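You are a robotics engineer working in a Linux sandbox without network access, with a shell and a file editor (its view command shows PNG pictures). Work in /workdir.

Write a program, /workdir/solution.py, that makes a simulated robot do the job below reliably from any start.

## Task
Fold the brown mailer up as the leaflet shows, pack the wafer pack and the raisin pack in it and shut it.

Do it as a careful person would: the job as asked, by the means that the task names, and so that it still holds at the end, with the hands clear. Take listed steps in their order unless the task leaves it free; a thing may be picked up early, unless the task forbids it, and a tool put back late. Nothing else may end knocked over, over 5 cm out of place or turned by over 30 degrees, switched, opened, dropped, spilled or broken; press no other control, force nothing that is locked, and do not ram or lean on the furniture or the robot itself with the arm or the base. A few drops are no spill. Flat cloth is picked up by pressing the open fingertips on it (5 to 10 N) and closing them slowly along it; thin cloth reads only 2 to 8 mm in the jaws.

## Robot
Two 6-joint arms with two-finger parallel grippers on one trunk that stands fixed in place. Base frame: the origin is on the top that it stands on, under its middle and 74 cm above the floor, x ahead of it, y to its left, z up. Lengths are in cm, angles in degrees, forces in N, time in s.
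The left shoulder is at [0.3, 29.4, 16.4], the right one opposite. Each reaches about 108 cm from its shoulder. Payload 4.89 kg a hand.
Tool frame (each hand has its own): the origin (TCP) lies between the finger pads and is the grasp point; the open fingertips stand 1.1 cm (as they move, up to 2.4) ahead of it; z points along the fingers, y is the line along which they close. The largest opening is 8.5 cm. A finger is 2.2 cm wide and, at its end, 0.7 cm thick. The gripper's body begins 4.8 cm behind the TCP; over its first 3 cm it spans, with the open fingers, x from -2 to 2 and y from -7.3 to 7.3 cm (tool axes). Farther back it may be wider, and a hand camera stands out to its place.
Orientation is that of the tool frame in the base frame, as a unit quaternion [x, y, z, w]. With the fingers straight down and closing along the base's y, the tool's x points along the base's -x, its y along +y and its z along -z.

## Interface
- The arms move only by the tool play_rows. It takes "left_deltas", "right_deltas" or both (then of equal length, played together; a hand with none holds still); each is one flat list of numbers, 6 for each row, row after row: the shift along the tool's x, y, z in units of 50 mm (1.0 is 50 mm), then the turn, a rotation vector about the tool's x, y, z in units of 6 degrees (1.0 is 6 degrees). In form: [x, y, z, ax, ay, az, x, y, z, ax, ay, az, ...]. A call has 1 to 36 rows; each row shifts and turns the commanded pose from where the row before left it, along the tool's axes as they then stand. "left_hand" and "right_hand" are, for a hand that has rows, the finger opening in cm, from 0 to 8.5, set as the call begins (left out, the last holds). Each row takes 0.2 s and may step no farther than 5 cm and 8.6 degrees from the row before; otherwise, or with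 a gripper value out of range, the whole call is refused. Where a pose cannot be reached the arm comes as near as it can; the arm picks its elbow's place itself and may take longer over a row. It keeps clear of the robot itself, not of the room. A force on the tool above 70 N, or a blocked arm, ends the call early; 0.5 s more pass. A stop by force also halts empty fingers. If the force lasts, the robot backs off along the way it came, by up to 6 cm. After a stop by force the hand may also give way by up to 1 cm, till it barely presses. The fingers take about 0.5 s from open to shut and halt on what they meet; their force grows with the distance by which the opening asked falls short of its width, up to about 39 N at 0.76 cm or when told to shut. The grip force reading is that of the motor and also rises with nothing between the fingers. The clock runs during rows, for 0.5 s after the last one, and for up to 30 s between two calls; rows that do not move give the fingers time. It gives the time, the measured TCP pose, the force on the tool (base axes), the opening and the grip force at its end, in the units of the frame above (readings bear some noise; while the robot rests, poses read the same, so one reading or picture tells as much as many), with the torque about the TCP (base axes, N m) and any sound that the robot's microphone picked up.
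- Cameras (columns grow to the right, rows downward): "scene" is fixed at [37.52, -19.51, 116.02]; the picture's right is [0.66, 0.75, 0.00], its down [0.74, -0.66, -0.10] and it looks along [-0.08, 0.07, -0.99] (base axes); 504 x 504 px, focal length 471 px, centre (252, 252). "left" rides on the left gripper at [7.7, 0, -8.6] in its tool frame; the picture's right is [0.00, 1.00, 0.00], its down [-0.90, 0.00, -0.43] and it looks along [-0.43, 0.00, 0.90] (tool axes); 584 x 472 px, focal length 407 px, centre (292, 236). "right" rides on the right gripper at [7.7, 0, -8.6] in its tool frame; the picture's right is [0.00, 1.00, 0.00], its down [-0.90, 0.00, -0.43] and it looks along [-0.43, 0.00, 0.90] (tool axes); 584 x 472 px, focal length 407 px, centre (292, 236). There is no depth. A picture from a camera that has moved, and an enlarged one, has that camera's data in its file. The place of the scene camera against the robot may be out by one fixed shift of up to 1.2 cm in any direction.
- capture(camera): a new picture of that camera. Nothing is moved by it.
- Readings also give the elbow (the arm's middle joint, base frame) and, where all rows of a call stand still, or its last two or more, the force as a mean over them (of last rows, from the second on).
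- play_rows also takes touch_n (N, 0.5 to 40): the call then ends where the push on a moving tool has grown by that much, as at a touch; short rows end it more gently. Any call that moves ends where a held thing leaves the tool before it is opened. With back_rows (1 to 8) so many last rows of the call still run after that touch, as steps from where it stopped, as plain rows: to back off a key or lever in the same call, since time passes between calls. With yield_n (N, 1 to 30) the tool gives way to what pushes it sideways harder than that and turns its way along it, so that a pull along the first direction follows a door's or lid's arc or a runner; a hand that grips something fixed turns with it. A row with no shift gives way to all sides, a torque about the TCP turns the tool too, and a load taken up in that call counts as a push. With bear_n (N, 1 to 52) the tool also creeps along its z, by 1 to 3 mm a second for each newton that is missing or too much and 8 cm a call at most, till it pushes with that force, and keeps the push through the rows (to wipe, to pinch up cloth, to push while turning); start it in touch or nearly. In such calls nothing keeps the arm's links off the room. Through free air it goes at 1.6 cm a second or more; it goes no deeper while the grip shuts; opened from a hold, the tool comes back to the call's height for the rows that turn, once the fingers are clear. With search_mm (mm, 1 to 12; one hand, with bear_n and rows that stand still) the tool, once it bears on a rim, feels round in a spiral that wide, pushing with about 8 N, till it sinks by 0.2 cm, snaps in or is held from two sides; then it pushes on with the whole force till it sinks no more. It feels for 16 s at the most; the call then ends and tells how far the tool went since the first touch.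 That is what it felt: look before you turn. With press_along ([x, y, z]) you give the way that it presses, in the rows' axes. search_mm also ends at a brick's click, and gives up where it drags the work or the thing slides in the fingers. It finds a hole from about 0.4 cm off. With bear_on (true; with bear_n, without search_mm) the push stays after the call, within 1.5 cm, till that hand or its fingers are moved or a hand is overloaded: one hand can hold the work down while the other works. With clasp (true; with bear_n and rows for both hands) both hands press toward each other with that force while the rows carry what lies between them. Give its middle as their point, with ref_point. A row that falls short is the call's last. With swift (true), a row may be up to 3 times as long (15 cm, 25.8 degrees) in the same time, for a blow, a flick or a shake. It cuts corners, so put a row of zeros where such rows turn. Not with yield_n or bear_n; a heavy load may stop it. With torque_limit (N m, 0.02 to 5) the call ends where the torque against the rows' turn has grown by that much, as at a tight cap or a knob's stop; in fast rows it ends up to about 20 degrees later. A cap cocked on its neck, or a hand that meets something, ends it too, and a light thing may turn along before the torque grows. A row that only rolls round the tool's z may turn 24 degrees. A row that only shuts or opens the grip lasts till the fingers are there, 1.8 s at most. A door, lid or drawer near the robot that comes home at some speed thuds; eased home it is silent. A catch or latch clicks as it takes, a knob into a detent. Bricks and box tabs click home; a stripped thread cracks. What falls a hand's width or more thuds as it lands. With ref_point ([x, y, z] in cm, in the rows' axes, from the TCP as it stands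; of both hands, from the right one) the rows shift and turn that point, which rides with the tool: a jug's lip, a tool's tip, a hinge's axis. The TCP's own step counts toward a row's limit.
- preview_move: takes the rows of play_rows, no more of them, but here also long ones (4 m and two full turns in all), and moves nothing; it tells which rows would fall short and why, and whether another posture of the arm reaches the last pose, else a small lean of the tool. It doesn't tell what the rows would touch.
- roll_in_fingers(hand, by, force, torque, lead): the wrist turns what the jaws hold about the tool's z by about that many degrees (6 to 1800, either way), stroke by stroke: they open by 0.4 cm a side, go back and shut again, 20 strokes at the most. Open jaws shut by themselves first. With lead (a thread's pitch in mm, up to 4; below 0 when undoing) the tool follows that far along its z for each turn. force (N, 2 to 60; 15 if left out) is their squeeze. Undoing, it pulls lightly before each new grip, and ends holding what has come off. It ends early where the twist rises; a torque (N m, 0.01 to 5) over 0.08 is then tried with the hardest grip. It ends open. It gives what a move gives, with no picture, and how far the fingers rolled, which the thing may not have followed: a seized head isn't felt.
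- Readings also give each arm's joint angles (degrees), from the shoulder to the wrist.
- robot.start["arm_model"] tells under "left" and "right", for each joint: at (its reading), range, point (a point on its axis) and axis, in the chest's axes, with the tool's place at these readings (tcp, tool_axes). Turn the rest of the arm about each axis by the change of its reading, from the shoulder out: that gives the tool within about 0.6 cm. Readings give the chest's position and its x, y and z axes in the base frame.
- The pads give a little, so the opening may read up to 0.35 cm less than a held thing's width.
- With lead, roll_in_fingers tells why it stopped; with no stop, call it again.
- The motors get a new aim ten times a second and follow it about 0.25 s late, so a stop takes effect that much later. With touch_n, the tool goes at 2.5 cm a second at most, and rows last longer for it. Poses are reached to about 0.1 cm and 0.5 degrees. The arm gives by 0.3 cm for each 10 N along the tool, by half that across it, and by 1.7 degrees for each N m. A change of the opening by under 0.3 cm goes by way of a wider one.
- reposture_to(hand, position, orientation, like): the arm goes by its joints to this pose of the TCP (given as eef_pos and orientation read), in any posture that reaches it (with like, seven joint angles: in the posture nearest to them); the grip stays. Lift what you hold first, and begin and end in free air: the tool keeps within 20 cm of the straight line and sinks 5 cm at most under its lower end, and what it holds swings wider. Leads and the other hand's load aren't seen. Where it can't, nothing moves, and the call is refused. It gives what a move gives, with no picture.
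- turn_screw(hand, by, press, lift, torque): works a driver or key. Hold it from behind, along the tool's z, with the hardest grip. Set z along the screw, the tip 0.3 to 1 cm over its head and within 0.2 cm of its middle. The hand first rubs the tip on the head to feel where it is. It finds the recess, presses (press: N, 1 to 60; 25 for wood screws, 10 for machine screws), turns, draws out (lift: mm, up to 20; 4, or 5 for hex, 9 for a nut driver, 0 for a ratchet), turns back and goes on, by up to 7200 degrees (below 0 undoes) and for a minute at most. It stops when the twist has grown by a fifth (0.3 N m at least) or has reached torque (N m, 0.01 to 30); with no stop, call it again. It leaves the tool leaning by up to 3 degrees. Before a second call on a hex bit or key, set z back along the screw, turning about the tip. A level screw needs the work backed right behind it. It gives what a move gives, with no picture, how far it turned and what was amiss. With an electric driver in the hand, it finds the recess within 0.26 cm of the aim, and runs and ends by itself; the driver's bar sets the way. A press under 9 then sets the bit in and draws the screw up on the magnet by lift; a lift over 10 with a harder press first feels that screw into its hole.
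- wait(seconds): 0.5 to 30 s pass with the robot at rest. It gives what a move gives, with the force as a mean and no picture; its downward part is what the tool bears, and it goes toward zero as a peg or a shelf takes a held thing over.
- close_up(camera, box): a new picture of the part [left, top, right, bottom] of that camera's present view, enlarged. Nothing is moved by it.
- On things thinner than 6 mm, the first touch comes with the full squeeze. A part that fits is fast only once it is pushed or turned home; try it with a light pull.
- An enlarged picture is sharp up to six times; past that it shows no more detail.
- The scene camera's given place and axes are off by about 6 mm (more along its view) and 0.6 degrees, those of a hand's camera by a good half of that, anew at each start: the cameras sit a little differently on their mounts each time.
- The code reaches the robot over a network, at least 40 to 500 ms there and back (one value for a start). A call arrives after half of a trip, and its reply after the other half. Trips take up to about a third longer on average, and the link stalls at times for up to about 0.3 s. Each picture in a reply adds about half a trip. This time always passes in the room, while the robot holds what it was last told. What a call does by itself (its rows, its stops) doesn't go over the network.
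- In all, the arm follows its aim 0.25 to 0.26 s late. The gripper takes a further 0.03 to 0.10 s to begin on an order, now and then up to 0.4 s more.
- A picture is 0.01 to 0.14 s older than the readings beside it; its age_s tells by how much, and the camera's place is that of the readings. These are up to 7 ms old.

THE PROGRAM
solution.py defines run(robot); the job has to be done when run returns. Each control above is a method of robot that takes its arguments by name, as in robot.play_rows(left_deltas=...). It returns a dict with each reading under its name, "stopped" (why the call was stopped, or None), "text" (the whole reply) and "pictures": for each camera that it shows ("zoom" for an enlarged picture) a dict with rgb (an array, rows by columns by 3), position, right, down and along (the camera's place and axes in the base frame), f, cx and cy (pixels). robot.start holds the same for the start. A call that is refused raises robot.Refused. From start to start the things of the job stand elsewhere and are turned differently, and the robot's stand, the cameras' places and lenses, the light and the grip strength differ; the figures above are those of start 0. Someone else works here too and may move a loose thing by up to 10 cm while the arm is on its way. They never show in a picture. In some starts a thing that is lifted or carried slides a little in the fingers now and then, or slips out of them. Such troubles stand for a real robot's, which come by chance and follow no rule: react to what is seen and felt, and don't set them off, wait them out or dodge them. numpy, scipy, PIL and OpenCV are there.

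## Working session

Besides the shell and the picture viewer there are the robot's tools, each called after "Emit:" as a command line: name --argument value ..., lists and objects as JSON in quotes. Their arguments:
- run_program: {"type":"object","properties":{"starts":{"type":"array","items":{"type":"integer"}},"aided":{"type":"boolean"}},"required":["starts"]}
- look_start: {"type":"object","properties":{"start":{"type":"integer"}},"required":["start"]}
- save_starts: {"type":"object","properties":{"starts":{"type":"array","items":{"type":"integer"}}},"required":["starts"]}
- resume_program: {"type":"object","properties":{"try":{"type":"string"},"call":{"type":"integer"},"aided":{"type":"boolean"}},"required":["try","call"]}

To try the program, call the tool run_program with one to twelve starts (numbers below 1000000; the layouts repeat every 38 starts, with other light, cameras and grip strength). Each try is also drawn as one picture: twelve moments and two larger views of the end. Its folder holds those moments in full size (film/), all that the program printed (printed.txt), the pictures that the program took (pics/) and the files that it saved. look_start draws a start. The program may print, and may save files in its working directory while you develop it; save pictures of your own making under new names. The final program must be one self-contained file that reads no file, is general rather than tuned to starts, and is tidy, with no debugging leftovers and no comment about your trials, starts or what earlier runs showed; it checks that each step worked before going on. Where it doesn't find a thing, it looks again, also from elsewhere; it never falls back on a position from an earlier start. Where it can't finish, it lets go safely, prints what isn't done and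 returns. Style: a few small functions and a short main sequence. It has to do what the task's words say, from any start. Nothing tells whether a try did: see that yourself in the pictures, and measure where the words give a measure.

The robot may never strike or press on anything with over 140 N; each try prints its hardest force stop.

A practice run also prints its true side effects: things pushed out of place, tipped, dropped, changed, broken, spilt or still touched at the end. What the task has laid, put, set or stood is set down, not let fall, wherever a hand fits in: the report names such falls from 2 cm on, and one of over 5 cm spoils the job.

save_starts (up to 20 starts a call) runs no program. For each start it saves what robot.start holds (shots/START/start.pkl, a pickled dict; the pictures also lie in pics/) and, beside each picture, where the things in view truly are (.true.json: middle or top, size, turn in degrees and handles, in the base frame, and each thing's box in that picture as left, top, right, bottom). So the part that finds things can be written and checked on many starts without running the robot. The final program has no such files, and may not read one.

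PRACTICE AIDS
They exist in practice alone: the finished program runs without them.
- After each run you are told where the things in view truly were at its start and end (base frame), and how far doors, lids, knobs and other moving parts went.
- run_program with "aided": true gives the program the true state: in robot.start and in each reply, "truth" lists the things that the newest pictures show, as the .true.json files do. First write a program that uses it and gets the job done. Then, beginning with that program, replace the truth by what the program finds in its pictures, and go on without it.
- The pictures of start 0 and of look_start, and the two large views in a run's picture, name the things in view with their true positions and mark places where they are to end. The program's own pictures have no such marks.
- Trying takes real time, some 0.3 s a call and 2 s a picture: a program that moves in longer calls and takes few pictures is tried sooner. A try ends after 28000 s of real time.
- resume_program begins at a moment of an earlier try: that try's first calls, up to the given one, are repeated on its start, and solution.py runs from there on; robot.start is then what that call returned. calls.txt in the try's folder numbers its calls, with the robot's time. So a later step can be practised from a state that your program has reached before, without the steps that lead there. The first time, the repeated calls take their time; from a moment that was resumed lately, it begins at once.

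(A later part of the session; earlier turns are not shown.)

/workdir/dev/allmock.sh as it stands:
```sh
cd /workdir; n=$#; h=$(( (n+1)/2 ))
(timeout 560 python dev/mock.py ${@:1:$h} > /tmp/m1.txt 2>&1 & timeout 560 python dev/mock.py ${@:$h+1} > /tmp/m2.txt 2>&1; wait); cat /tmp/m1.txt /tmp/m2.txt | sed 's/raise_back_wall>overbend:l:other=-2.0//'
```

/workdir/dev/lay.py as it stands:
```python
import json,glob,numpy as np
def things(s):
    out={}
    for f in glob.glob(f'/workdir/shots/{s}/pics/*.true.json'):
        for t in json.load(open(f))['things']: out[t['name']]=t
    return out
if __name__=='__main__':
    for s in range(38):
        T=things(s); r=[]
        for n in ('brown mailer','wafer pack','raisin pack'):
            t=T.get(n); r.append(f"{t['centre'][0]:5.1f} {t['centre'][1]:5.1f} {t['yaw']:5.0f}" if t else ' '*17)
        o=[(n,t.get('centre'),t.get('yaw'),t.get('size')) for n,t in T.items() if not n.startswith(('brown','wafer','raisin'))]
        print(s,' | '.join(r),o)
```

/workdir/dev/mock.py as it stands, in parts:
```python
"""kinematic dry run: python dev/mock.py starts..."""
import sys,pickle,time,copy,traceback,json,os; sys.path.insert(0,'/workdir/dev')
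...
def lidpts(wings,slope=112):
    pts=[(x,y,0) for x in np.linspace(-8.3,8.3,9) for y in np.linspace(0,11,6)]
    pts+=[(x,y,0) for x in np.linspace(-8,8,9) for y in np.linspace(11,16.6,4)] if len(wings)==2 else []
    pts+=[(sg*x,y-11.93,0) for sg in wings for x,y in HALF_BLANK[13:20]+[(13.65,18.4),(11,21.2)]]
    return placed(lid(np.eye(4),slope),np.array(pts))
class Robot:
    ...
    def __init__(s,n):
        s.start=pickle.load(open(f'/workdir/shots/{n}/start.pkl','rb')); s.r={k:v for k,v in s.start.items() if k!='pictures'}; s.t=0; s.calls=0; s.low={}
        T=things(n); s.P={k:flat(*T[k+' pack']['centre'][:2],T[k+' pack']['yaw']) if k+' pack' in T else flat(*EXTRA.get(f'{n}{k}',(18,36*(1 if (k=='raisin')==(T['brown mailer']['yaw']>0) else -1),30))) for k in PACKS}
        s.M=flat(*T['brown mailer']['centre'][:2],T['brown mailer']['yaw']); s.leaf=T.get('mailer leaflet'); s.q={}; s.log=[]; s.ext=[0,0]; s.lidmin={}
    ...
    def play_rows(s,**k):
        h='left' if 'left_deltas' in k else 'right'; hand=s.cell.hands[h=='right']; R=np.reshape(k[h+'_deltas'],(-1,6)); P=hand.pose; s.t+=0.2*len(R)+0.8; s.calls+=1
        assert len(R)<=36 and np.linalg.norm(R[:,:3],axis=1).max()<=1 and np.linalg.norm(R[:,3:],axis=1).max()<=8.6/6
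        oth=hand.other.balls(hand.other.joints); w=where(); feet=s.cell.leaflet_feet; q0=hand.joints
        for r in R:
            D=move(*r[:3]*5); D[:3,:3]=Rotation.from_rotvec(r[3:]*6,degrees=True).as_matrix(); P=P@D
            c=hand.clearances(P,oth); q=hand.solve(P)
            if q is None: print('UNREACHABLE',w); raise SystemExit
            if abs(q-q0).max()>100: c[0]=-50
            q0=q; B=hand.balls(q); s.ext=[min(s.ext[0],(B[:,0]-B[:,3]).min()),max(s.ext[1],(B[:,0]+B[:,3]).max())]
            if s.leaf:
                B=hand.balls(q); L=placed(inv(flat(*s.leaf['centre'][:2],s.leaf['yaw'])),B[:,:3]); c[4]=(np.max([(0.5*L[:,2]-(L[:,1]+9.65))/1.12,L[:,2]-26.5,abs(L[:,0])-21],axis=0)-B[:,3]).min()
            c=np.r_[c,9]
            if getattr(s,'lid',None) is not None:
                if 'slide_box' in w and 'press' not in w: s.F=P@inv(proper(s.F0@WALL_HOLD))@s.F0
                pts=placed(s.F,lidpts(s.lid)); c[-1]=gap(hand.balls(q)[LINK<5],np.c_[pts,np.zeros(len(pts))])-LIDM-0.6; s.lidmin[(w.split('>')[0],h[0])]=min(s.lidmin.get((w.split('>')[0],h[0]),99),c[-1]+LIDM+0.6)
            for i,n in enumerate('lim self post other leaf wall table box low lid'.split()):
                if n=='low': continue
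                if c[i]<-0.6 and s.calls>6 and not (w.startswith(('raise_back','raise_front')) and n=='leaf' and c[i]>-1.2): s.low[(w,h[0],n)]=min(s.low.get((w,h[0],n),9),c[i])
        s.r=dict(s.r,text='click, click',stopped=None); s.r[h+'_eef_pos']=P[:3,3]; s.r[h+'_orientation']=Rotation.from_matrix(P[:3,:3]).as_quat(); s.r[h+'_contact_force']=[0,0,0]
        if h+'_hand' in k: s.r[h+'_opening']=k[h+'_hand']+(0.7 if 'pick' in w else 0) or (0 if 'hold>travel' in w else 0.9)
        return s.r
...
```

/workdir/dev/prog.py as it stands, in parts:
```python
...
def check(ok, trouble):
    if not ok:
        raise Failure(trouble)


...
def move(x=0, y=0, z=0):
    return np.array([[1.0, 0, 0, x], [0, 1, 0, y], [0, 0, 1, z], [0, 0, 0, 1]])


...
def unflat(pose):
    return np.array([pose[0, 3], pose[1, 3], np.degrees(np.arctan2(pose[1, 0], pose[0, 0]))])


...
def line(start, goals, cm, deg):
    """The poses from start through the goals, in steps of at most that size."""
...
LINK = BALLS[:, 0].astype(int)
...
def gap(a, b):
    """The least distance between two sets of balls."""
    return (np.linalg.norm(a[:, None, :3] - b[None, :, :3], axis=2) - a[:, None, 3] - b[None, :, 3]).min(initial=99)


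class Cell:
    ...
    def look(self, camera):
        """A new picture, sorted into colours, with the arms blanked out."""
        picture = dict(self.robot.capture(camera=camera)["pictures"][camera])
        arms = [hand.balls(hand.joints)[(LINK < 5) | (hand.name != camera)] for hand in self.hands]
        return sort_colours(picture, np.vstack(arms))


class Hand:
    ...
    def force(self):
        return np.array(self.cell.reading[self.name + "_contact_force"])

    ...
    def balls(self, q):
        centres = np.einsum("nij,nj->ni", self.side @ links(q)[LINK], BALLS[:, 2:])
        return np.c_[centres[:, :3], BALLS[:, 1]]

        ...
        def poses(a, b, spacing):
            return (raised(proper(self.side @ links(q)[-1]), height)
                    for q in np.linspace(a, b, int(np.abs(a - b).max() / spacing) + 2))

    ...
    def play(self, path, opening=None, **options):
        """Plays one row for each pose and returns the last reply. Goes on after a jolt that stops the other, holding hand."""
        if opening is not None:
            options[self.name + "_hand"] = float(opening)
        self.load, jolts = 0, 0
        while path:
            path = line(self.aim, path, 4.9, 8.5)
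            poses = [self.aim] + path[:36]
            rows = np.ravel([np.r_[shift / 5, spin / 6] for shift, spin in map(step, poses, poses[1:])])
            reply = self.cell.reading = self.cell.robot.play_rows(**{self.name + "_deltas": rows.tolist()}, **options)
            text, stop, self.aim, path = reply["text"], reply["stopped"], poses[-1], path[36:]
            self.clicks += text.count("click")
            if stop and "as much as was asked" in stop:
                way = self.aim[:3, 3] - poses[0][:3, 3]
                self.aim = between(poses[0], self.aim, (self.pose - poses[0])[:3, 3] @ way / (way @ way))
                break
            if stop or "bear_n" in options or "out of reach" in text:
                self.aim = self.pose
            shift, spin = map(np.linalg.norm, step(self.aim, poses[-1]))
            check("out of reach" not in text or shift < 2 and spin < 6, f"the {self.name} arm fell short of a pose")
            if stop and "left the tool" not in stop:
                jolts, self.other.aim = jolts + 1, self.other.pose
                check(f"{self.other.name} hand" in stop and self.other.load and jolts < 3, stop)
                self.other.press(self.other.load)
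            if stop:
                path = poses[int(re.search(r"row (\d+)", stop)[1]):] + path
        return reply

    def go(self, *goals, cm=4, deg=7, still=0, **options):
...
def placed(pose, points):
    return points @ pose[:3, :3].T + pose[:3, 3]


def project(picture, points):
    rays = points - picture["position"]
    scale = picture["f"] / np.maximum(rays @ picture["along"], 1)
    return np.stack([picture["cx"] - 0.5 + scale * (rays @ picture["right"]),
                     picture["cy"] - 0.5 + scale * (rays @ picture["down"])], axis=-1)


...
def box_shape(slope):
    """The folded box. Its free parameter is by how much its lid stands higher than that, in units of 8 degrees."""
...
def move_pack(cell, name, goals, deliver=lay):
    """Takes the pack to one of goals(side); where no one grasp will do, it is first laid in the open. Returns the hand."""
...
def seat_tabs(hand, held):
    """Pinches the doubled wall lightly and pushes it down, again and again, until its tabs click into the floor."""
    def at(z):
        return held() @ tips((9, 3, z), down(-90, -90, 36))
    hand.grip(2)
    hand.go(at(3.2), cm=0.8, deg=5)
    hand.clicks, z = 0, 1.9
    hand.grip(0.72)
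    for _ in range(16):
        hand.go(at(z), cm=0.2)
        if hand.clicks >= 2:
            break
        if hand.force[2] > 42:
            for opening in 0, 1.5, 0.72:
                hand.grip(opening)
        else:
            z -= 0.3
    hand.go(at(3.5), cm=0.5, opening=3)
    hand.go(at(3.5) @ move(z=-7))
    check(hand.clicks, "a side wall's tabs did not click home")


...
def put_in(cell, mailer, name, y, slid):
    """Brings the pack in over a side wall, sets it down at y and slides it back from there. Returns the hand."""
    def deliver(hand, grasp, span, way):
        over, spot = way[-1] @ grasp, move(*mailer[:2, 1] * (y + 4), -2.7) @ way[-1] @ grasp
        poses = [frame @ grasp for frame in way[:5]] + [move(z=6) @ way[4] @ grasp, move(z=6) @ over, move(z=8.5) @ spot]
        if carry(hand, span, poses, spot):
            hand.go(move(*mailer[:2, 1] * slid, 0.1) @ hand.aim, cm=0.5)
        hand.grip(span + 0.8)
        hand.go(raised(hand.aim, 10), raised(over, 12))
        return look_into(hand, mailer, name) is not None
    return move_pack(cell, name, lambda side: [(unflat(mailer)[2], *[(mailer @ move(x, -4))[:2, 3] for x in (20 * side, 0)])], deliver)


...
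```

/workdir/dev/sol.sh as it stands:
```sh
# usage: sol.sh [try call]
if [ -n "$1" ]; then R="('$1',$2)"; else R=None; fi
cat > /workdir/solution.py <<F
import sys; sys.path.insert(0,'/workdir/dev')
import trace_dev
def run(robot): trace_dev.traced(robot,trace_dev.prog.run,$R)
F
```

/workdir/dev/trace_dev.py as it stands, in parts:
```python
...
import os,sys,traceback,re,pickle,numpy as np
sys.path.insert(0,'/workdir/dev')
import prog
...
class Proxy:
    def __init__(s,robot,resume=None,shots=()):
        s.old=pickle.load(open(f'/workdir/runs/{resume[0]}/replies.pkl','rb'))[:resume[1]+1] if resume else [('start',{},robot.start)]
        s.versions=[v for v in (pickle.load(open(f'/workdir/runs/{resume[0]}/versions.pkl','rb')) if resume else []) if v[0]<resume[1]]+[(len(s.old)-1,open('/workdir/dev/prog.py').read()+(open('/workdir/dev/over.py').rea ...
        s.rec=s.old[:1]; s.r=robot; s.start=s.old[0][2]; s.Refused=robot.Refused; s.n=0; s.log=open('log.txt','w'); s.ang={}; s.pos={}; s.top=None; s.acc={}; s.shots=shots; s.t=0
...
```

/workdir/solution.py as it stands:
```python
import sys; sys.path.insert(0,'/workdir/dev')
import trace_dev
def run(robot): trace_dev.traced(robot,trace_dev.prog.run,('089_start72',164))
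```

View /workdir/runs/092_start72/film.png

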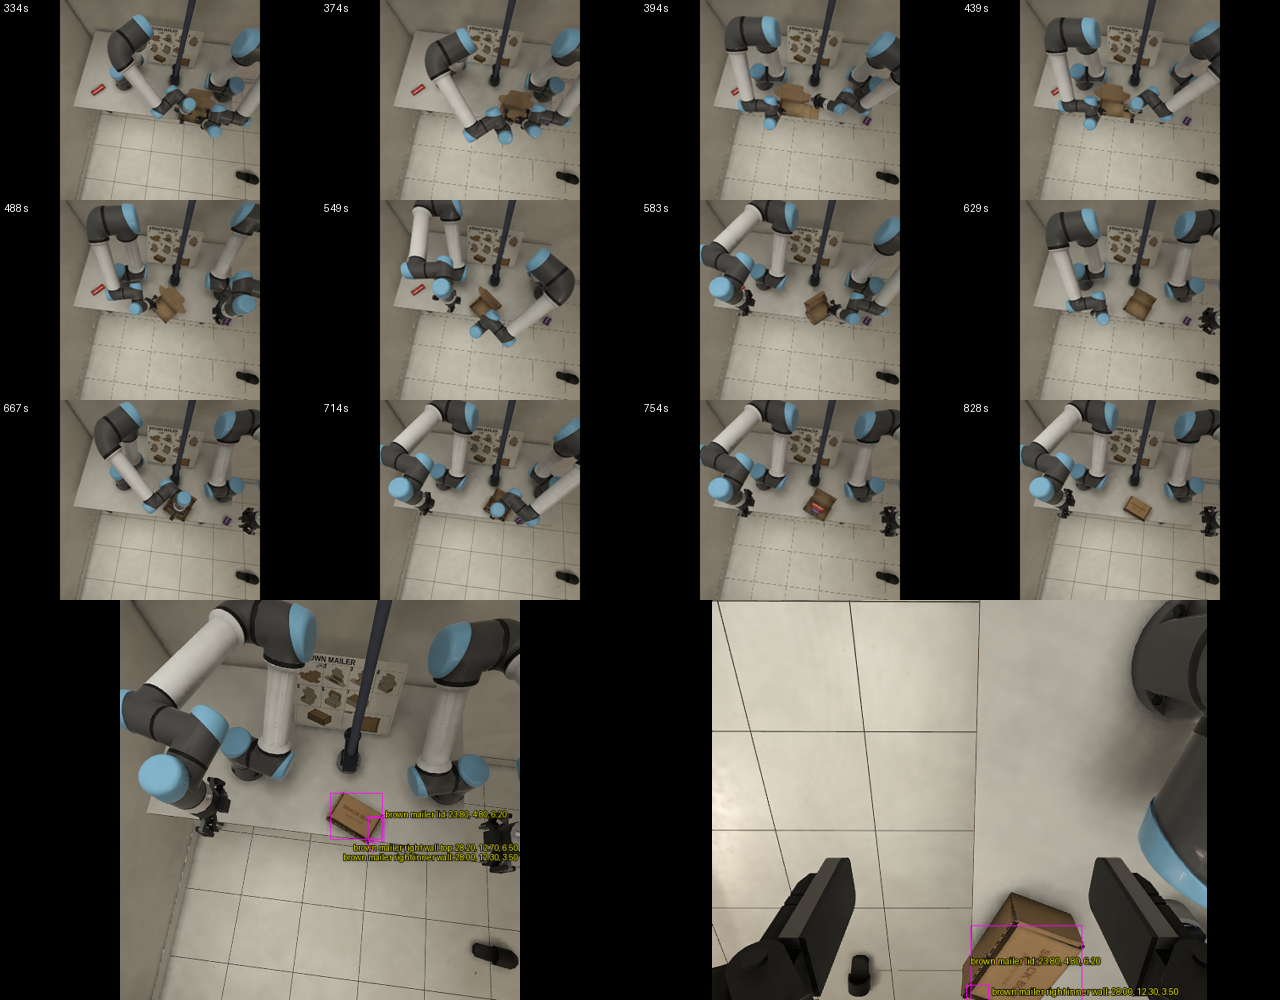

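```bash
cd /workdir && cat > /tmp/edge.py <<'E'
import sys,pickle; sys.path.insert(0,'/workdir/dev')
from prog import *
ims=[]
for n in map(int,sys.argv[1:]):
    p=pickle.load(open(f'/workdir/shots/{n}/start.pkl','rb'))['pictures']['scene']
    S=2.4
    ys=np.arange(80,-80,-1/S); xs=np.arange(-15,65,1/S)
    G=np.stack([*np.meshgrid(xs,-ys,indexing='ij'),np.zeros((len(xs),len(ys)))],-1)
    im=cv2.remap(p['rgb'],project(p,G).astype(np.float32),None,cv2.INTER_LINEAR)
    im=np.clip((im.astype(float)-60)*1.5,0,255).astype(np.uint8).copy()
    for x in (30,40,50): cv2.line(im,(0,int((x+15)*S)),(im.shape[1],int((x+15)*S)),(255,0,0),1)
    for y in (-40,0,40): cv2.line(im,(int((y+80)*S),0),(int((y+80)*S),12),(0,0,255),1)
    cv2.putText(im,str(n),(3,20),0,0.7,(255,255,0),2); ims.append(im)
rows=[np.hstack(ims[i:i+4]) for i in range(0,len(ims),4)]
cv2.imwrite('/tmp/edge.png',np.vstack(rows)[...,::-1])
E
python /tmp/edge.py 34 0 5 6 12 14 15 22 23 30 32 11 3 8 17 18 27 33 36 37
```

```text
(no output)
```

View /tmp/edge.png

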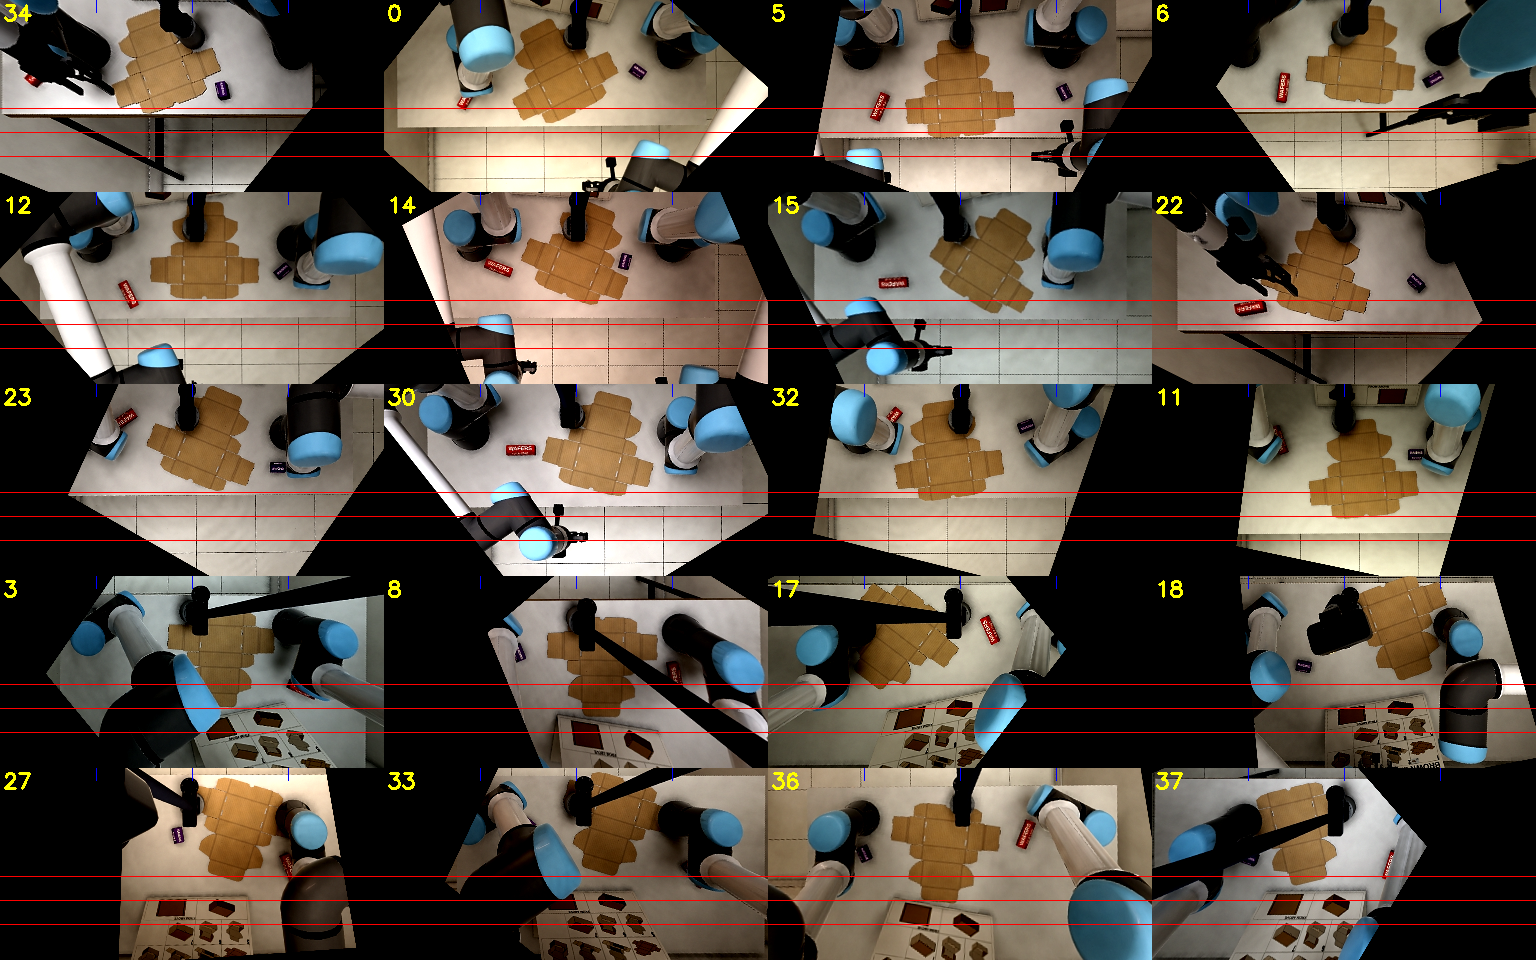

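```bash
cd /workdir && python - <<'E'
s=open('dev/prog.py').read()
def rep(a,b,n=1):
    global s
    assert s.count(a)==n,(s.count(a),a)
    s=s.replace(a,b)
rep('''    return move_pack(cell, name, lambda side: [(unflat(mailer)[2], *[(mailer @ move(x, -4))[:2, 3] for x in (20 * side, 0)])], deliver)
''','''
    def goals(side):
        beside, above = [(mailer @ move(x, -4))[:2, 3] for x in (21 * side, 0)]
        return [(unflat(mailer)[2], (min(beside[0], 28.5), beside[1]), above)]
    return move_pack(cell, name, goals, deliver)
''')
rep('''        if hand.clicks >= 2:
            break
        if hand.force[2] > 42:''','''        if hand.clicks >= 2 and hand.force[2] > 33:
            break
        if hand.force[2] > 42:''')
rep('''        self.load, jolts = 0, 0
''','''        self.load, jolts, stops = 0, 0, 0
''')
rep('''            if stop:
                path = poses[int(re.search(r"row (\\d+)", stop)[1]):] + path
''','''            if stop:
                path, stops = poses[int(re.search(r"row (\\d+)", stop)[1]):] + path, stops + 1
                check(stops < 30, stop)
''')
open('dev/prog.py','w').write(s)
s=open('dev/mock.py').read()
rep('''            c=np.r_[c,9]
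''','''            c=np.r_[c,9]
            if len(s.cell.box) and getattr(s,'lid',None) is not None and ('deliver' in w or 'push_back' in w or 'pick' in w or 'lay' in w):
                pts=np.vstack([placed(s.M,np.array([a+(b-a)*t for pan in box_shape(114)(0)[5:] for a,b in zip(pan,np.roll(pan,1,0)) for t in np.linspace(0,1,8)])),placed(s.M,lidpts([]))])
                g=gap(hand.balls(q)[LINK==5],np.c_[pts,np.zeros(len(pts))])
                if g<2: s.low[(w,h[0],'toollid')]=min(s.low.get((w,h[0],'toollid'),9),g)
''')
open('dev/mock.py','w').write(s)
E
bash dev/allmock.sh 34 5 11 22 33 17 0 3 | sed -E 's/[a-z_>]+:[lr]:(lid|other|post)=-?[0-9.]+ ?//g' | cut -c1-400
```

```text
34 ok x-29..57 795s 326 calls cpu 20 DRAGr(-1,2)@6/54 rP:l15 wH:r30t38 wB:l15 rH:l15 rB:r0 |  move_pack>deliver>carry:l:toollid=0.7 put_in>move_pack>deliver:l:toollid=0.7 move_pack>deliver>grip:l:toollid=0.7 move_pack>deliver>carry:r:toollid=-1.5 put_in>move_pack>deliver:r:toollid=-0.3 move_pack>deliver>grip:r:toollid=0.2
5 ok x-27..69 764s 314 calls cpu 13 DRAGl(-1,5)@3/54 wP:r15 rP:r30 wB:r30 rB:l8 |  move_pack>deliver>carry:r:toollid=-0.2 put_in>move_pack>deliver:r:toollid=-0.2 move_pack>deliver>grip:r:toollid=-0.2 move_pack>deliver>carry:l:toollid=-0.2 put_in>move_pack>deliver:l:toollid=0.7
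11 ok x-27..58 788s 320 calls cpu 14 DRAGl(-1,6)@3/54 rP:r30 wB:l12 rH:l15 rB:r0 |  move_pack>deliver>carry:l:toollid=0.7 move_pack>deliver>carry:l:box=-0.7 put_in>move_pack>deliver:l:toollid=0.7 move_pack>deliver>grip:l:toollid=0.7 move_pack>deliver>carry:r:toollid=-1.5 put_in>move_pack>deliver:r:toollid=-0.3 move_pack>deliver>grip:r:toollid=0.2
22 ok x-29..62 731s 296 calls cpu 12 DRAGr(-1,5)@3/54 rP:r15 wB:r0 rB:l8 |  move_pack>deliver>carry:r:toollid=0.7 put_in>move_pack>deliver:r:toollid=0.7 move_pack>deliver>grip:r:toollid=0.7 move_pack>deliver>carry:l:toollid=-0.2 put_in>move_pack>deliver:l:toollid=0.7
33 ok x-29..52 833s 331 calls cpu 20 DRAGl(-5,15)@0/90 rP:r30 DRAGl(-1,6)@3/72 wB:l30 rH:r15 rB:l0 | take_over>back_off:l:self=-0.8 move_pack>deliver>carry:l:toollid=-0.9 put_in>move_pack>deliver:l:toollid=-0.3 move_pack>deliver>grip:l:toollid=-0.2
17 ok x-29..58 867s 346 calls cpu 27 wP:r15 rP:r42 nudge DRAGr(-5,15)@-0/90 DRAGr(-1,6)@3/72 wB:l30 rB:r8 | fold_ears>travel:r:leaf=-0.9 fold_ears:r:leaf=-0.7 take_over>back_off:l:self=-0.8 move_pack>deliver>carry:l:toollid=-0.2 put_in>move_pack>deliver:l:toollid=-0.2 move_pack>deliver>grip:l:toollid=-0.2 move_pack>deliver>carry:r:toollid=0.9 put_in>move_pack>deliver:r:toollid=0.7 shut>swing_lid>t
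0 ok x-29..61 768s 312 calls cpu 14 DRAGl(-1,2)@6/54 rP:l30 wB:r30 rH:l15 rB:r0 |  move_pack>deliver>carry:r:toollid=-1.5 put_in>move_pack>deliver:r:toollid=-0.3 move_pack>deliver>grip:r:toollid=-0.2
3 ok x-29..52 841s 331 calls cpu 25 nudge DRAGl(-5,15)@-0/90 DRAGl(-1,6)@3/72 rP:r42 wB:l30 rB:r8 | take_over>back_off:l:self=-0.8 move_pack>deliver>carry:l:toollid=-0.2 put_in>move_pack>deliver:l:toollid=-0.2 move_pack>deliver>grip:l:toollid=-0.2 move_pack>deliver>carry:r:toollid=0.9 put_in>move_pack>deliver:r:toollid=0.7
```

```bash
cd /workdir && sed -i "s|                if g<2: s.low|                if g<float(os.environ.get('TL',-9)): A=hand.balls(q)[LINK==5]; i=np.argmin([gap(a[None],np.c_[pts,np.zeros(len(pts))]) for a in A]); print(w,h,round(g,1),(inv(s.M)@P)[:3,3].round(1),BALLS[LINK==5][i][1:5],placed(inv(s.M),A[i,:3]).round(1))\n                if g<-0.6: s.low|" dev/mock.py && TL=0.1 python dev/mock.py 0 | cut -c1-200
```

```text
move_pack>deliver>carry right 0.1 [ 1.1 -0.   4.2] [  3.75   0.     0.   -11.  ] [ 6.6 -0.  13.8]
move_pack>deliver>carry right 0.0 [ 1.1 -0.   4. ] [  3.75   0.     0.   -11.  ] [ 6.6 -0.  13.5]
move_pack>deliver>carry right 0.0 [ 1.1 -0.   3.8] [  3.75   0.     0.   -11.  ] [ 6.6 -0.  13.3]
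move_pack>deliver>carry right 0.0 [ 1.1 -0.   3.5] [  3.75   0.     0.   -12.5 ] [ 7.4 -0.  14.4]
move_pack>deliver>carry right -0.1 [ 1.1 -0.   3.3] [  3.75   0.     0.   -12.5 ] [ 7.4 -0.  14.1]
move_pack>deliver>carry right -0.1 [ 1.1 -0.   3.1] [  3.75   0.     0.   -12.5 ] [ 7.4 -0.  13.9]
move_pack>deliver>carry right -0.2 [ 1.1 -0.   2.8] [  3.75   0.     0.   -12.5 ] [ 7.4 -0.  13.7]
put_in>move_pack>deliver right -0.2 [ 1.1 -0.   2.9] [  3.75   0.     0.   -12.5 ] [ 7.4 -0.  13.8]
move_pack>deliver>grip right -0.2 [ 1.1 -0.   2.9] [  3.75   0.     0.   -12.5 ] [ 7.4 -0.  13.8]
move_pack>deliver>grip right -0.2 [ 1.1 -0.   2.9] [  3.75   0.     0.   -12.5 ] [ 7.4 -0.  13.8]
move_pack>deliver>grip right -0.2 [ 1.1 -0.   2.9] [  3.75   0.     0.   -12.5 ] [ 7.4 -0.  13.8]
move_pack>deliver>carry right -1.5 [ 7.4 -0.5 11.3] [ 2.   8.   0.  -9.6] [ 7.4  7.5 20.9]
move_pack>deliver>carry right -1.2 [ 4.9 -1.7 11.3] [ 2.   8.   0.  -9.6] [ 4.9  6.3 20.9]
move_pack>deliver>carry right 0.0 [ 2.5 -2.8 11.3] [ 2.   8.   0.  -9.6] [ 2.5  5.2 20.9]
move_pack>deliver>carry right 0.1 [ 0.  -2.7 11.1] [ 2.   8.   0.  -9.6] [ 0.   5.3 20.7]
put_in>move_pack>deliver right -0.3 [ 0.  -1.8 10. ] [ 2.   8.   0.  -9.7] [ 0.   6.2 19.7]
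0 ok x-29..61 768s 312 calls cpu 12 DRAGl(-1,2)@6/54 rP:l30 wB:r30 rH:l15 rB:r0 | raise_back_wall>overbend:l:other=-2.0 move_pack>deliver>carry:r:toollid=-1.5
```

```bash
cd /workdir && python - <<'E'
s=open('dev/prog.py').read()
def rep(a,b,n=1):
    global s
    assert s.count(a)==n,(s.count(a),a)
    s=s.replace(a,b)
rep('''        beside, above = [(mailer @ move(x, -4))[:2, 3] for x in (21 * side, 0)]
        return [(unflat(mailer)[2], (min(beside[0], 28.5), beside[1]), above)]
''','''        beside, *above = [(mailer @ move(x * side, -4))[:2, 3] for x in (21, 11, 0)]
        return [(unflat(mailer)[2], (min(beside[0], 28.5), beside[1]), *above)]
''')
rep('''        poses = [frame @ grasp for frame in way[:5]] + [move(z=6) @ way[4] @ grasp, move(z=6) @ over, move(z=8.5) @ spot]
''','''        poses = [frame @ grasp for frame in way[:5] + [move(z=6) @ frame for frame in way[4::5]]] + [move(z=8.5) @ spot]
''')
open('dev/prog.py','w').write(s)
E
bash dev/allmock.sh 34 5 33 17 0 3 | sed -E 's/[a-z_>]+:[lr]:(lid|other|post)=-?[0-9.]+ ?//g' | cut -c1-400; bash dev/sol.sh; cp dev/prog.py dev/prog_092.py
```

```text
34 ok x-29..57 795s 326 calls cpu 14 DRAGr(-1,2)@6/54 rP:l15 wH:r30t38 wB:l15 rH:l15 rB:r0 | 
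5 ok x-27..69 765s 314 calls cpu 12 DRAGl(-1,5)@3/54 wP:r15 rP:r30 wB:r30 rB:l8 | 
33 ok x-29..52 833s 331 calls cpu 18 DRAGl(-5,15)@0/90 rP:r30 DRAGl(-1,6)@3/72 wB:l30 rH:r15 rB:l0 | take_over>back_off:l:self=-0.8
17 ok x-29..58 868s 346 calls cpu 19 wP:r15 rP:r42 nudge DRAGr(-5,15)@-0/90 DRAGr(-1,6)@3/72 wB:l30 rB:r8 | fold_ears>travel:r:leaf=-0.9 fold_ears:r:leaf=-0.7 take_over>back_off:l:self=-0.8 shut>swing_lid>travel:l:wall=-0.6 measure>make_way>travel:l:wall=-0.6
0 ok x-29..61 768s 312 calls cpu 12 DRAGl(-1,2)@6/54 rP:l30 wB:r30 rH:l15 rB:r0 | 
3 ok x-29..52 842s 331 calls cpu 21 nudge DRAGl(-5,15)@-0/90 DRAGl(-1,6)@3/72 rP:r42 wB:l30 rB:r8 | take_over>back_off:l:self=-0.8
```

Emit:
run_program --starts '[46,70]' --aided true

```text
start 46: the program ran to its end; ended at 1145 s after 476 calls; force stops 0; side effects: none; picture: runs/093_start46/film.png
truly, at the start (base frame, cm): brown mailer middle [11.8, 9.8, 0.2], turned -91.0 degrees; wafer pack middle [23.8, 39.0, 0.9], turned -170.0 degrees; brown mailer inside top [12.2, 9.8, 0.3], turned -91.0 degrees; raisin pack middle [13.7, -24.8, 0.9], turned 22.0 degrees; mailer leaflet middle [52.1, 10.3, 13.3], turned -99.0 degrees; brown mailer tuck flap middle [37.5, 9.2, 0.2], turned to -0.0 degrees (shut 90.0, open 0.0); brown mailer lid middle [29.2, 9.4, 0.2], turned to -0.0 degrees (shut 90.0, open 0.0); brown mailer left lid wing middle [29.5, 20.0, 0.2], turned to 0.0 degrees (shut 90.0, open 0.0); brown mailer right lid wing middle [29.0, -1.1, 0.2], turned to 0.0 degrees (shut 90.0, open 0.0); brown mailer back wall middle [20.6, 9.6, 0.2], turned to -0.0 degrees (shut 90.0, open 0.0); brown mailer left back ear middle [20.7, 21.1, 0.2], turned to 0.0 degrees (shut 90.0, open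 0.0); brown mailer right back ear middle [20.2, -1.9, 0.2], turned to 0.0 degrees (shut 90.0, open 0.0); brown mailer left outer wall middle [12.1, 22.3, 0.2], turned to -0.0 degrees (shut 90.0, open 0.0); brown mailer right outer wall middle [11.5, -2.7, 0.2], turned to -0.0 degrees (shut 90.0, open 0.0); brown mailer left wall top middle [12.2, 25.8, 0.2], turned to 0.0 degrees (shut 90.0, open 0.0)
truly, at the end (base frame, cm): brown mailer middle [21.5, -4.2, 0.2], turned 113.0 degrees; wafer pack middle [19.5, -5.4, 1.2], turned 116.0 degrees; brown mailer inside top [21.1, -4.4, 0.3], turned 113.0 degrees; raisin pack middle [23.3, -3.2, 1.2], turned 115.0 degrees; brown mailer left wall top middle [25.1, -12.5, 6.5], turned to 90.1 degrees (shut 90.0, open 0.0); brown mailer left outer wall middle [25.2, -12.8, 3.3], turned to 89.5 degrees (shut 90.0, open 0.0); brown mailer left lid wing middle [24.2, -11.6, 4.2], turned to 98.2 degrees (shut 90.0, open 0.0); brown mailer left front ear middle [28.3, -11.1, 3.4], turned to 89.4 degrees (shut 90.0, open 0.0); brown mailer left inner wall middle [24.9, -12.2, 3.4], turned to 89.3 degrees (shut 90.0, open 0.0); mailer leaflet middle [52.1, 10.3, 13.3], turned -99.0 degrees
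truly, parts that move: brown mailer tuck flap turns from 90 (shut) to 0 (open) degrees: -0 at the start, -19.4 to 112.5 on the way, 86 at the end; brown mailer lid turns from 90 (shut) to 0 (open) degrees: -0 at the start, -42.8 to 92.6 on the way, 92.5 at the end; brown mailer left lid wing turns from 90 (shut) to 0 (open) degrees: 0 at the start, 0 to 172 on the way, 98.2 at the end; brown mailer right lid wing turns from 90 (shut) to 0 (open) degrees: 0 at the start, -4 to 171.8 on the way, 99 at the end; brown mailer back wall turns from 90 (shut) to 0 (open) degrees: -0 at the start, -0.1 to 154.5 on the way, 86.9 at the end; brown mailer left back ear turns from 90 (shut) to 0 (open) degrees: 0 at the start, -56.7 to 160.6 on the way, 89.5 at the end; brown mailer right back ear turns from 90 (shut) to 0 (open) degrees: 0 at the start, -56.7 to 170.8 on the way, 89.5 at the end; brown mailer left outer wall turns from 90 (shut) to 0 (open) degrees: -0 at the start, -0.1 to 90.5 on the way, 89.5 at the end
[1-15] 28s fetch>find_blank M(11.8,9.8,0.2,-91) W(23.8,39.0,0.9,-170) R(13.7,-24.8,0.9,22) Leaf(52.1,10.3,13.3,-99)
[16-30] 63s fetch>find_pack
[31-118] 293s fetch>drag_blank W(28.1,45.5,0.9,150) R(28.2,-45.3,0.9,30) M(20.7,14.9,0.2,88) tf=53
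[119-126] 313s fetch>find_blank
[127-150] 372s fetch>drag_blank fw=45 M(20.3,-17.3,0.2,92)
[151-156] 383s fetch>find_blank tf=41
[157-180] 451s raise_back_wall tf=2 lid=-16 M(20.5,-17.4,0.2,92) bw=88 rlw=-4 rbe=-28 lbe=-28
[181-193] 486s raise_front_wall riw=2 fw=93 rfe=-35 lfe=-35
[194-197] 497s hold bw=93
[198-198] 498s 
[199-210] 531s fold_side>fold_ears rbe=97 rfe=87 fw=81 M(20.7,-17.4,0.2,92)
[211-234] 581s fold_side>roll_side M(20.7,-17.5,0.2,93) riw=123 rwt=56 row=90 bw=91 rfe=89 rbe=90
[235-246] 601s fold_side>seat_tabs rwt=82 riw=97 fw=83
[247-252] 617s take_over M(20.7,-17.5,0.2,92)
[253-255] 626s slide_box M(21.2,16.0,0.2,91)
[256-267] 659s fold_side>fold_ears lbe=91 lfe=90
[268-291] 710s fold_side>roll_side M(21.4,16.0,0.2,91) liw=128 lwt=42 low=89 fw=84
[292-306] 734s fold_side>seat_tabs lwt=92 liw=88 M(21.4,16.0,0.2,91)
[307-308] 740s rest
[309-312] 750s slide_box M(18.9,6.8,0.2,135)
[313-320] 772s fold_wing llw=100 lid=-29 M(19.0,6.6,0.2,135)
[321-330] 800s fold_tuck_flap lid=-21 rwt=84 tf=63 bw=88
[331-338] 817s take_over riw=93 rwt=87
[339-341] 827s slide_box M(18.8,-6.7,0.2,45 tilt1)
[342-349] 850s fold_wing M(19.0,-6.7,0.2,45) rlw=99 lid=-23
[350-351] 856s make_way
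[352-353] 863s slide_box M(21.1,-4.1,0.3,115 tilt1)
[354-355] 866s back_off lwt=90 lid=-21
[356-357] 871s pack_box>make_way
[358-376] 912s pack_box>put_in W(22.0,-4.1,1.2,114) M(21.5,-4.2,0.2,113) lid=-23 llw=98
[377-381] 923s pack_box>push_back W(19.5,-5.3,1.2,116)
[382-439] 1053s pack_box>put_in R(23.3,-3.1,1.2,115) tf=60
[440-441] 1060s pack_box>make_way
[442-447] 1072s shut>find_box
[448-466] 1118s shut>swing_lid rfe=91 tf=86 lid=93
[467-474] 1135s shut>find_box
[475-476] 1145s make_way

start 70: the program ran to its end; ended at 375 s after 199 calls; force stops 1, the hardest at 74 N; side effects: none; picture: runs/093_start70/film.png
truly, at the start (base frame, cm): brown mailer middle [20.1, -4.6, 0.2], turned 98.0 degrees; wafer pack middle [-0.3, -29.1, 0.9], turned -40.0 degrees; brown mailer inside top [19.7, -4.6, 0.3], turned 98.0 degrees
truly, at the end (base frame, cm): brown mailer middle [28.0, 16.4, 0.2], turned 84.0 degrees; wafer pack middle [-0.3, -29.1, 0.9], turned -40.0 degrees; brown mailer inside top [27.6, 16.5, 0.3], turned 84.0 degrees; raisin pack middle [28.1, 45.5, 0.9], turned -60.0 degrees; brown mailer tuck flap middle [16.7, 17.5, 19.2], turned to 1.9 degrees (shut 90.0, open 0.0); brown mailer left lid wing middle [18.7, 6.8, 11.5], turned to 0.1 degrees (shut 90.0, open 0.0); brown mailer right lid wing middle [20.7, 27.7, 11.6], turned to 0.2 degrees (shut 90.0, open 0.0); brown mailer lid middle [19.7, 17.2, 11.5], turned to -17.1 degrees (shut 90.0, open 0.0); brown mailer left wall top middle [27.1, 7.5, 6.4], turned to 91.7 degrees (shut 90.0, open 0.0); brown mailer left inner wall middle [27.2, 7.8, 3.3], turned to 87.7 degrees (shut 90.0, open 0.0); brown mailer left outer wall middle [27.1, 7.1, 3.3], turned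 to 89.5 degrees (shut 90.0, open 0.0); brown mailer left back ear middle [23.7, 7.8, 3.4], turned to 89.4 degrees (shut 90.0, open 0.0); brown mailer right front ear middle [36.3, 26.8, 3.0], turned to -34.0 degrees (shut 90.0, open 0.0); brown mailer front wall middle [33.9, 15.9, 3.3], turned to 84.9 degrees (shut 90.0, open 0.0); brown mailer right back ear middle [22.1, 28.3, 3.1], turned to -26.6 degrees (shut 90.0, open 0.0); brown mailer back wall middle [22.1, 17.0, 3.3], turned to 84.9 degrees (shut 90.0, open 0.0)
truly, parts that move: brown mailer right inner wall turns from 90 (shut) to 0 (open) degrees: 0 at the start, 0 to 0 on the way, 0 at the end; brown mailer right front ear turns from 90 (shut) to 0 (open) degrees: -0 at the start, -71.1 to -0 on the way, -34 at the end; brown mailer right wall top turns from 90 (shut) to 0 (open) degrees: 0 at the start, 0 to 0 on the way, 0 at the end; brown mailer right outer wall turns from 90 (shut) to 0 (open) degrees: -0 at the start, -0 to 0.9 on the way, 0.5 at the end; brown mailer right back ear turns from 90 (shut) to 0 (open) degrees: 0 at the start, -54.1 to 0.2 on the way, -26.6 at the end; brown mailer front wall turns from 90 (shut) to 0 (open) degrees: 0 at the start, 0 to 160.7 on the way, 84.9 at the end; brown mailer left inner wall turns from 90 (shut) to 0 (open) degrees: 0 at the start, 0 to 129.6 on the way, 87.7 at the end; brown mailer left wall top turns from 90 (shut) to 0 (open) degrees: 0 at the start, -1.3 to 92.9 on the way, 91.7 at the end
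[1-15] 23s fetch>find_blank M(20.1,-4.6,0.2,98) W(-0.3,-29.1,0.9,-40) R(2.2,27.4,0.9,-69)
[16-17] 23s fetch>find_pack
[18-62] 110s fetch>drag_blank R(28.1,45.5,0.9,-60) fw=45 M(26.7,16.1,0.2,84)
[63-70] 126s fetch>find_blank
[71-103] 203s raise_back_wall M(27.3,16.2,0.2,84) tf=2 lid=-15 bw=87 lbe=-27 rbe=-54
[104-116] 233s raise_front_wall rbe=-27 fw=92 lfe=-34 rfe=-34
[117-120] 243s hold
[121-121] 244s 
[122-133] 274s fold_side>fold_ears lbe=91 bw=78 lfe=86 fw=82
[134-156] 318s fold_side>roll_side liw=124 lwt=42 low=90 lfe=89
   ! 193 ['fold_side', 'seat_tabs'] stopped in row 1 (right hand): the force on the tool passed its limit at 74 N (the readings are from after the stop); the commanded pose is now the measured one
FAILED at call 193 Failure('stopped in row 1 (right hand): the force on the tool passed its limit at 74 N (the readings are from after the stop); the commanded pose is now the measured one') @ fold_box:1178>fold_side:1013>seat_tabs:997>go:312>play:304>check:22
[157-193] 365s fold_side>seat_tabs lwt=92 bw=84 M(27.7,16.3,0.2,85) liw=89 fw=84
Not done: folding the mailer, packing it, shutting it (stopped in row 1 (right hand): the force on the tool passed its limit at 74 N (the readings are from after the stop); the commanded pose is now the measured one)
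[194-199] 375s let_go M(28.0,16.5,0.2,84) lid=-17
```

```bash
cd /workdir; sed -n '/^153 /,/^194 /p' runs/093_start70/log.txt | cut -c1-170; echo; grep seat_tabs runs/093_start46/log.txt | cut -c1-170
```

```text
153 fold_side>roll_side   r:27.2,7.4,6.8 F1,4,5 o3.27/3 | lwt=15 liw=130 
154 fold_side>roll_side   r:27.2,7.6,6.5 F1,8,7 o2.32/5 | lwt=25 liw=128 
155 fold_side>roll_side   r:27.2,7.6,6.4 F1,9,7 o1.63/6 | lwt=37 liw=124 
156 fold_side>roll_side   r:27.2,7.5,6.2 F2,8,7 o1.46/24 | lwt=42 
157 seat_tabs>grip   r:27.2,7.5,6.2 F1,4,0 o2.02/2 | lwt=35 bw=79 
158 fold_side>seat_tabs   r:25.1,7.7,5.1 F5,4,2 o2.08/2 | M(27.4,16.2,0.2,83) lwt=43 
159 seat_tabs>grip   r:25.0,7.6,5.0 F3,3,-0 o1.2/12 | lwt=52 
160 fold_side>seat_tabs   r:25.0,7.5,4.1 F-0,-4,9 o0.99/9 | liw=121 lwt=57 
161 fold_side>seat_tabs   r:25.0,7.5,3.7 F0,-3,8 o0.94/6 | lwt=59 
162 fold_side>seat_tabs   r:25.0,7.5,3.6 F-4,-2,14 o0.94/7 | bw=81 
163 fold_side>seat_tabs   r:25.0,7.5,3.5 F-4,-5,21 o0.92/6 | liw=119 
164 fold_side>seat_tabs   r:25.1,7.5,3.5 F-6,-6,28 o0.92/7 | liw=117 lwt=63 
165 fold_side>seat_tabs   r:25.1,7.5,3.4 F-6,-6,34 o0.92/7 | liw=115 lwt=65 
166 fold_side>seat_tabs   r:25.1,7.5,3.3 F-7,-6,43 o0.97/7 | liw=111 lwt=69 
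167 seat_tabs>grip   r:25.1,7.5,3.3 F-7,-8,41 o0.97/28 | 
168 seat_tabs>grip   r:25.1,7.5,3.4 F-0,0,2 o1.57/1 | lwt=64 
169 seat_tabs>grip   r:25.1,7.5,3.4 F-1,0,3 o0.93/5 | liw=114 lwt=66 
170 fold_side>seat_tabs   r:25.1,7.5,3.3 F-9,-10,41 o0.97/7 | liw=103 lwt=77 bw=83 
171 fold_side>seat_tabs   r:25.2,7.5,3.2 F-1,-3,3 o0.97/7 | liw=101 lwt=80 !! heard: click, click | left-tool 2
172 fold_side>seat_tabs   r:25.1,7.5,3.2 F-2,-4,5 o0.97/7 | liw=97 lwt=83 !! left-tool 1
173 fold_side>seat_tabs   r:25.0,7.5,3.2 F-2,-3,4 o0.97/6 | liw=94 lwt=86 !! left-tool 1
174 fold_side>seat_tabs   r:24.9,7.5,3.2 F-2,-2,4 o0.97/7 | liw=92 lwt=88 !! left-tool 1
175 fold_side>seat_tabs   r:24.8,7.5,3.1 F-1,-2,3 o0.97/6 | fw=84 !! left-tool 1
176 fold_side>seat_tabs   r:24.8,7.6,3.1 F-3,-4,4 o0.97/7 | !! left-tool 1
177 fold_side>seat_tabs   r:24.7,7.6,3.1 F-2,-3,4 o0.97/7 | liw=91 lwt=90 !! left-tool 1
178 fold_side>seat_tabs   r:24.6,7.6,3.1 F-3,-3,5 o0.97/7 | !! left-tool 1
179 fold_side>seat_tabs   r:24.6,7.6,3.1 F-4,-3,5 o0.97/7 | bw=84 !! left-tool 1
180 fold_side>seat_tabs   r:24.5,7.6,3.1 F-2,-2,4 o0.97/7 | !! left-tool 1
181 fold_side>seat_tabs   r:24.5,7.6,3.1 F-2,-3,6 o0.97/7 | !! left-tool 1
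182 fold_side>seat_tabs   r:24.5,7.6,3.1 F-4,-5,5 o0.97/7 | M(27.5,16.3,0.2,84) !! left-tool 1
183 fold_side>seat_tabs   r:24.4,7.6,3.1 F-4,-3,5 o0.97/6 | !! left-tool 1
184 fold_side>seat_tabs   r:24.5,7.6,3.1 F-3,-2,4 o0.97/7 | liw=89 lwt=92 !! left-tool 1
185 fold_side>seat_tabs   r:24.4,7.6,3.1 F-4,-3,5 o0.97/7 | !! left-tool 1
186 fold_side>seat_tabs   r:24.5,7.6,3.1 F-4,-3,5 o0.97/7 | !! left-tool 1
187 fold_side>seat_tabs   r:24.5,7.6,3.1 F-4,-3,7 o0.97/6 | M(27.7,16.3,0.2,84) !! left-tool 1
188 fold_side>seat_tabs   r:24.4,7.6,3.1 F-3,-0,8 o0.97/7 | !! left-tool 1
189 fold_side>seat_tabs   r:24.4,7.6,3.1 F-4,-4,6 o0.97/7 | !! left-tool 1
190 fold_side>seat_tabs   r:24.4,7.6,3.1 F-5,-2,5 o0.97/7 | M(27.7,16.3,0.2,85) !! left-tool 1
191 fold_side>seat_tabs   r:24.4,7.6,3.1 F-4,-2,7 o0.97/7 | !! left-tool 1
192 fold_side>seat_tabs   r:24.4,7.6,3.1 F-4,-4,8 o0.97/7 | !! left-tool 1
193 fold_side>seat_tabs   r:24.5,7.7,3.1 F-3,-2,10 o0.93/7 | !! stopped in row 1 (right hand): the force on the tool passed its limit at 74 N (the readings are from after
194 back_off>grip   l:29.1,23.9,3.0 F1,-2,2 o1.96/0 | 

235 seat_tabs>grip   l:21.3,-8.4,6.1 F0,-1,0 o2.0/1 | rwt=47 riw=120 
236 fold_side>seat_tabs   l:19.0,-8.8,5.2 F1,-1,0 o2.0/1 | riw=123 rwt=43 
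237 seat_tabs>grip   l:19.0,-8.6,5.2 F1,5,2 o1.08/10 | rwt=54 
238 fold_side>seat_tabs   l:19.0,-8.6,4.2 F0,10,9 o0.98/8 | riw=120 rwt=59 
239 fold_side>seat_tabs   l:19.0,-8.5,3.8 F0,8,7 o0.92/6 | 
240 fold_side>seat_tabs   l:19.0,-8.5,3.6 F-2,9,13 o0.92/7 | rwt=60 
241 fold_side>seat_tabs   l:19.0,-8.5,3.6 F-2,9,19 o0.92/7 | riw=115 rwt=64 
242 fold_side>seat_tabs   l:19.1,-8.6,3.5 F-3,10,25 o0.92/8 | riw=112 rwt=68 
243 fold_side>seat_tabs   l:19.1,-8.6,3.4 F-6,12,32 o0.97/8 | riw=108 rwt=72 
244 fold_side>seat_tabs   l:19.1,-8.6,3.3 F-5,11,39 o1.0/9 | riw=100 rwt=80 fw=83 !! heard: click, click
245 fold_side>seat_tabs   l:19.0,-8.7,5.5 F1,-0,-0 o2.97/0 | rwt=82 riw=97 
246 fold_side>seat_tabs   l:23.2,-8.5,11.2 F0,-0,-0 o2.97/0 | 
292 seat_tabs>grip   r:22.4,7.2,6.1 F-0,3,0 o2.01/1 | lwt=36 liw=126 
293 fold_side>seat_tabs   r:20.2,7.2,5.1 F1,2,0 o2.05/1 | liw=128 lwt=39 
294 seat_tabs>grip   r:20.2,7.1,5.1 F1,-2,0 o1.11/11 | M(21.4,16.0,0.2,90) liw=124 lwt=53 
295 fold_side>seat_tabs   r:20.2,7.0,4.0 F0,-10,10 o0.99/9 | liw=120 lwt=59 
296 fold_side>seat_tabs   r:20.2,7.0,3.7 F1,-9,9 o0.92/8 | 
297 fold_side>seat_tabs   r:20.2,7.0,3.6 F-0,-10,14 o0.92/8 | liw=119 lwt=61 
298 fold_side>seat_tabs   r:20.2,7.0,3.5 F-3,-9,20 o0.92/8 | liw=113 lwt=67 
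299 fold_side>seat_tabs   r:20.3,7.1,3.3 F-4,-9,26 o0.92/10 | liw=100 lwt=81 !! heard: click, click
300 fold_side>seat_tabs   r:20.3,7.0,3.3 F0,-2,2 o0.98/8 | !! left-tool 2
301 fold_side>seat_tabs   r:20.3,7.0,3.3 F0,-3,2 o0.97/8 | liw=94 lwt=86 !! left-tool 1
302 fold_side>seat_tabs   r:20.2,7.1,3.2 F-3,-13,31 o0.92/9 | 
303 fold_side>seat_tabs   r:20.3,7.0,3.2 F-0,-3,5 o0.93/9 | liw=90 lwt=90 !! left-tool 2
304 fold_side>seat_tabs   r:20.2,7.1,3.2 F-8,-14,43 o0.91/9 | liw=88 lwt=92 
305 fold_side>seat_tabs   r:20.2,7.3,5.4 F-0,0,-1 o3.0/0 | M(21.4,16.0,0.2,91) 
306 fold_side>seat_tabs   r:24.3,7.3,10.9 F-1,0,0 o3.0/0 | 
```

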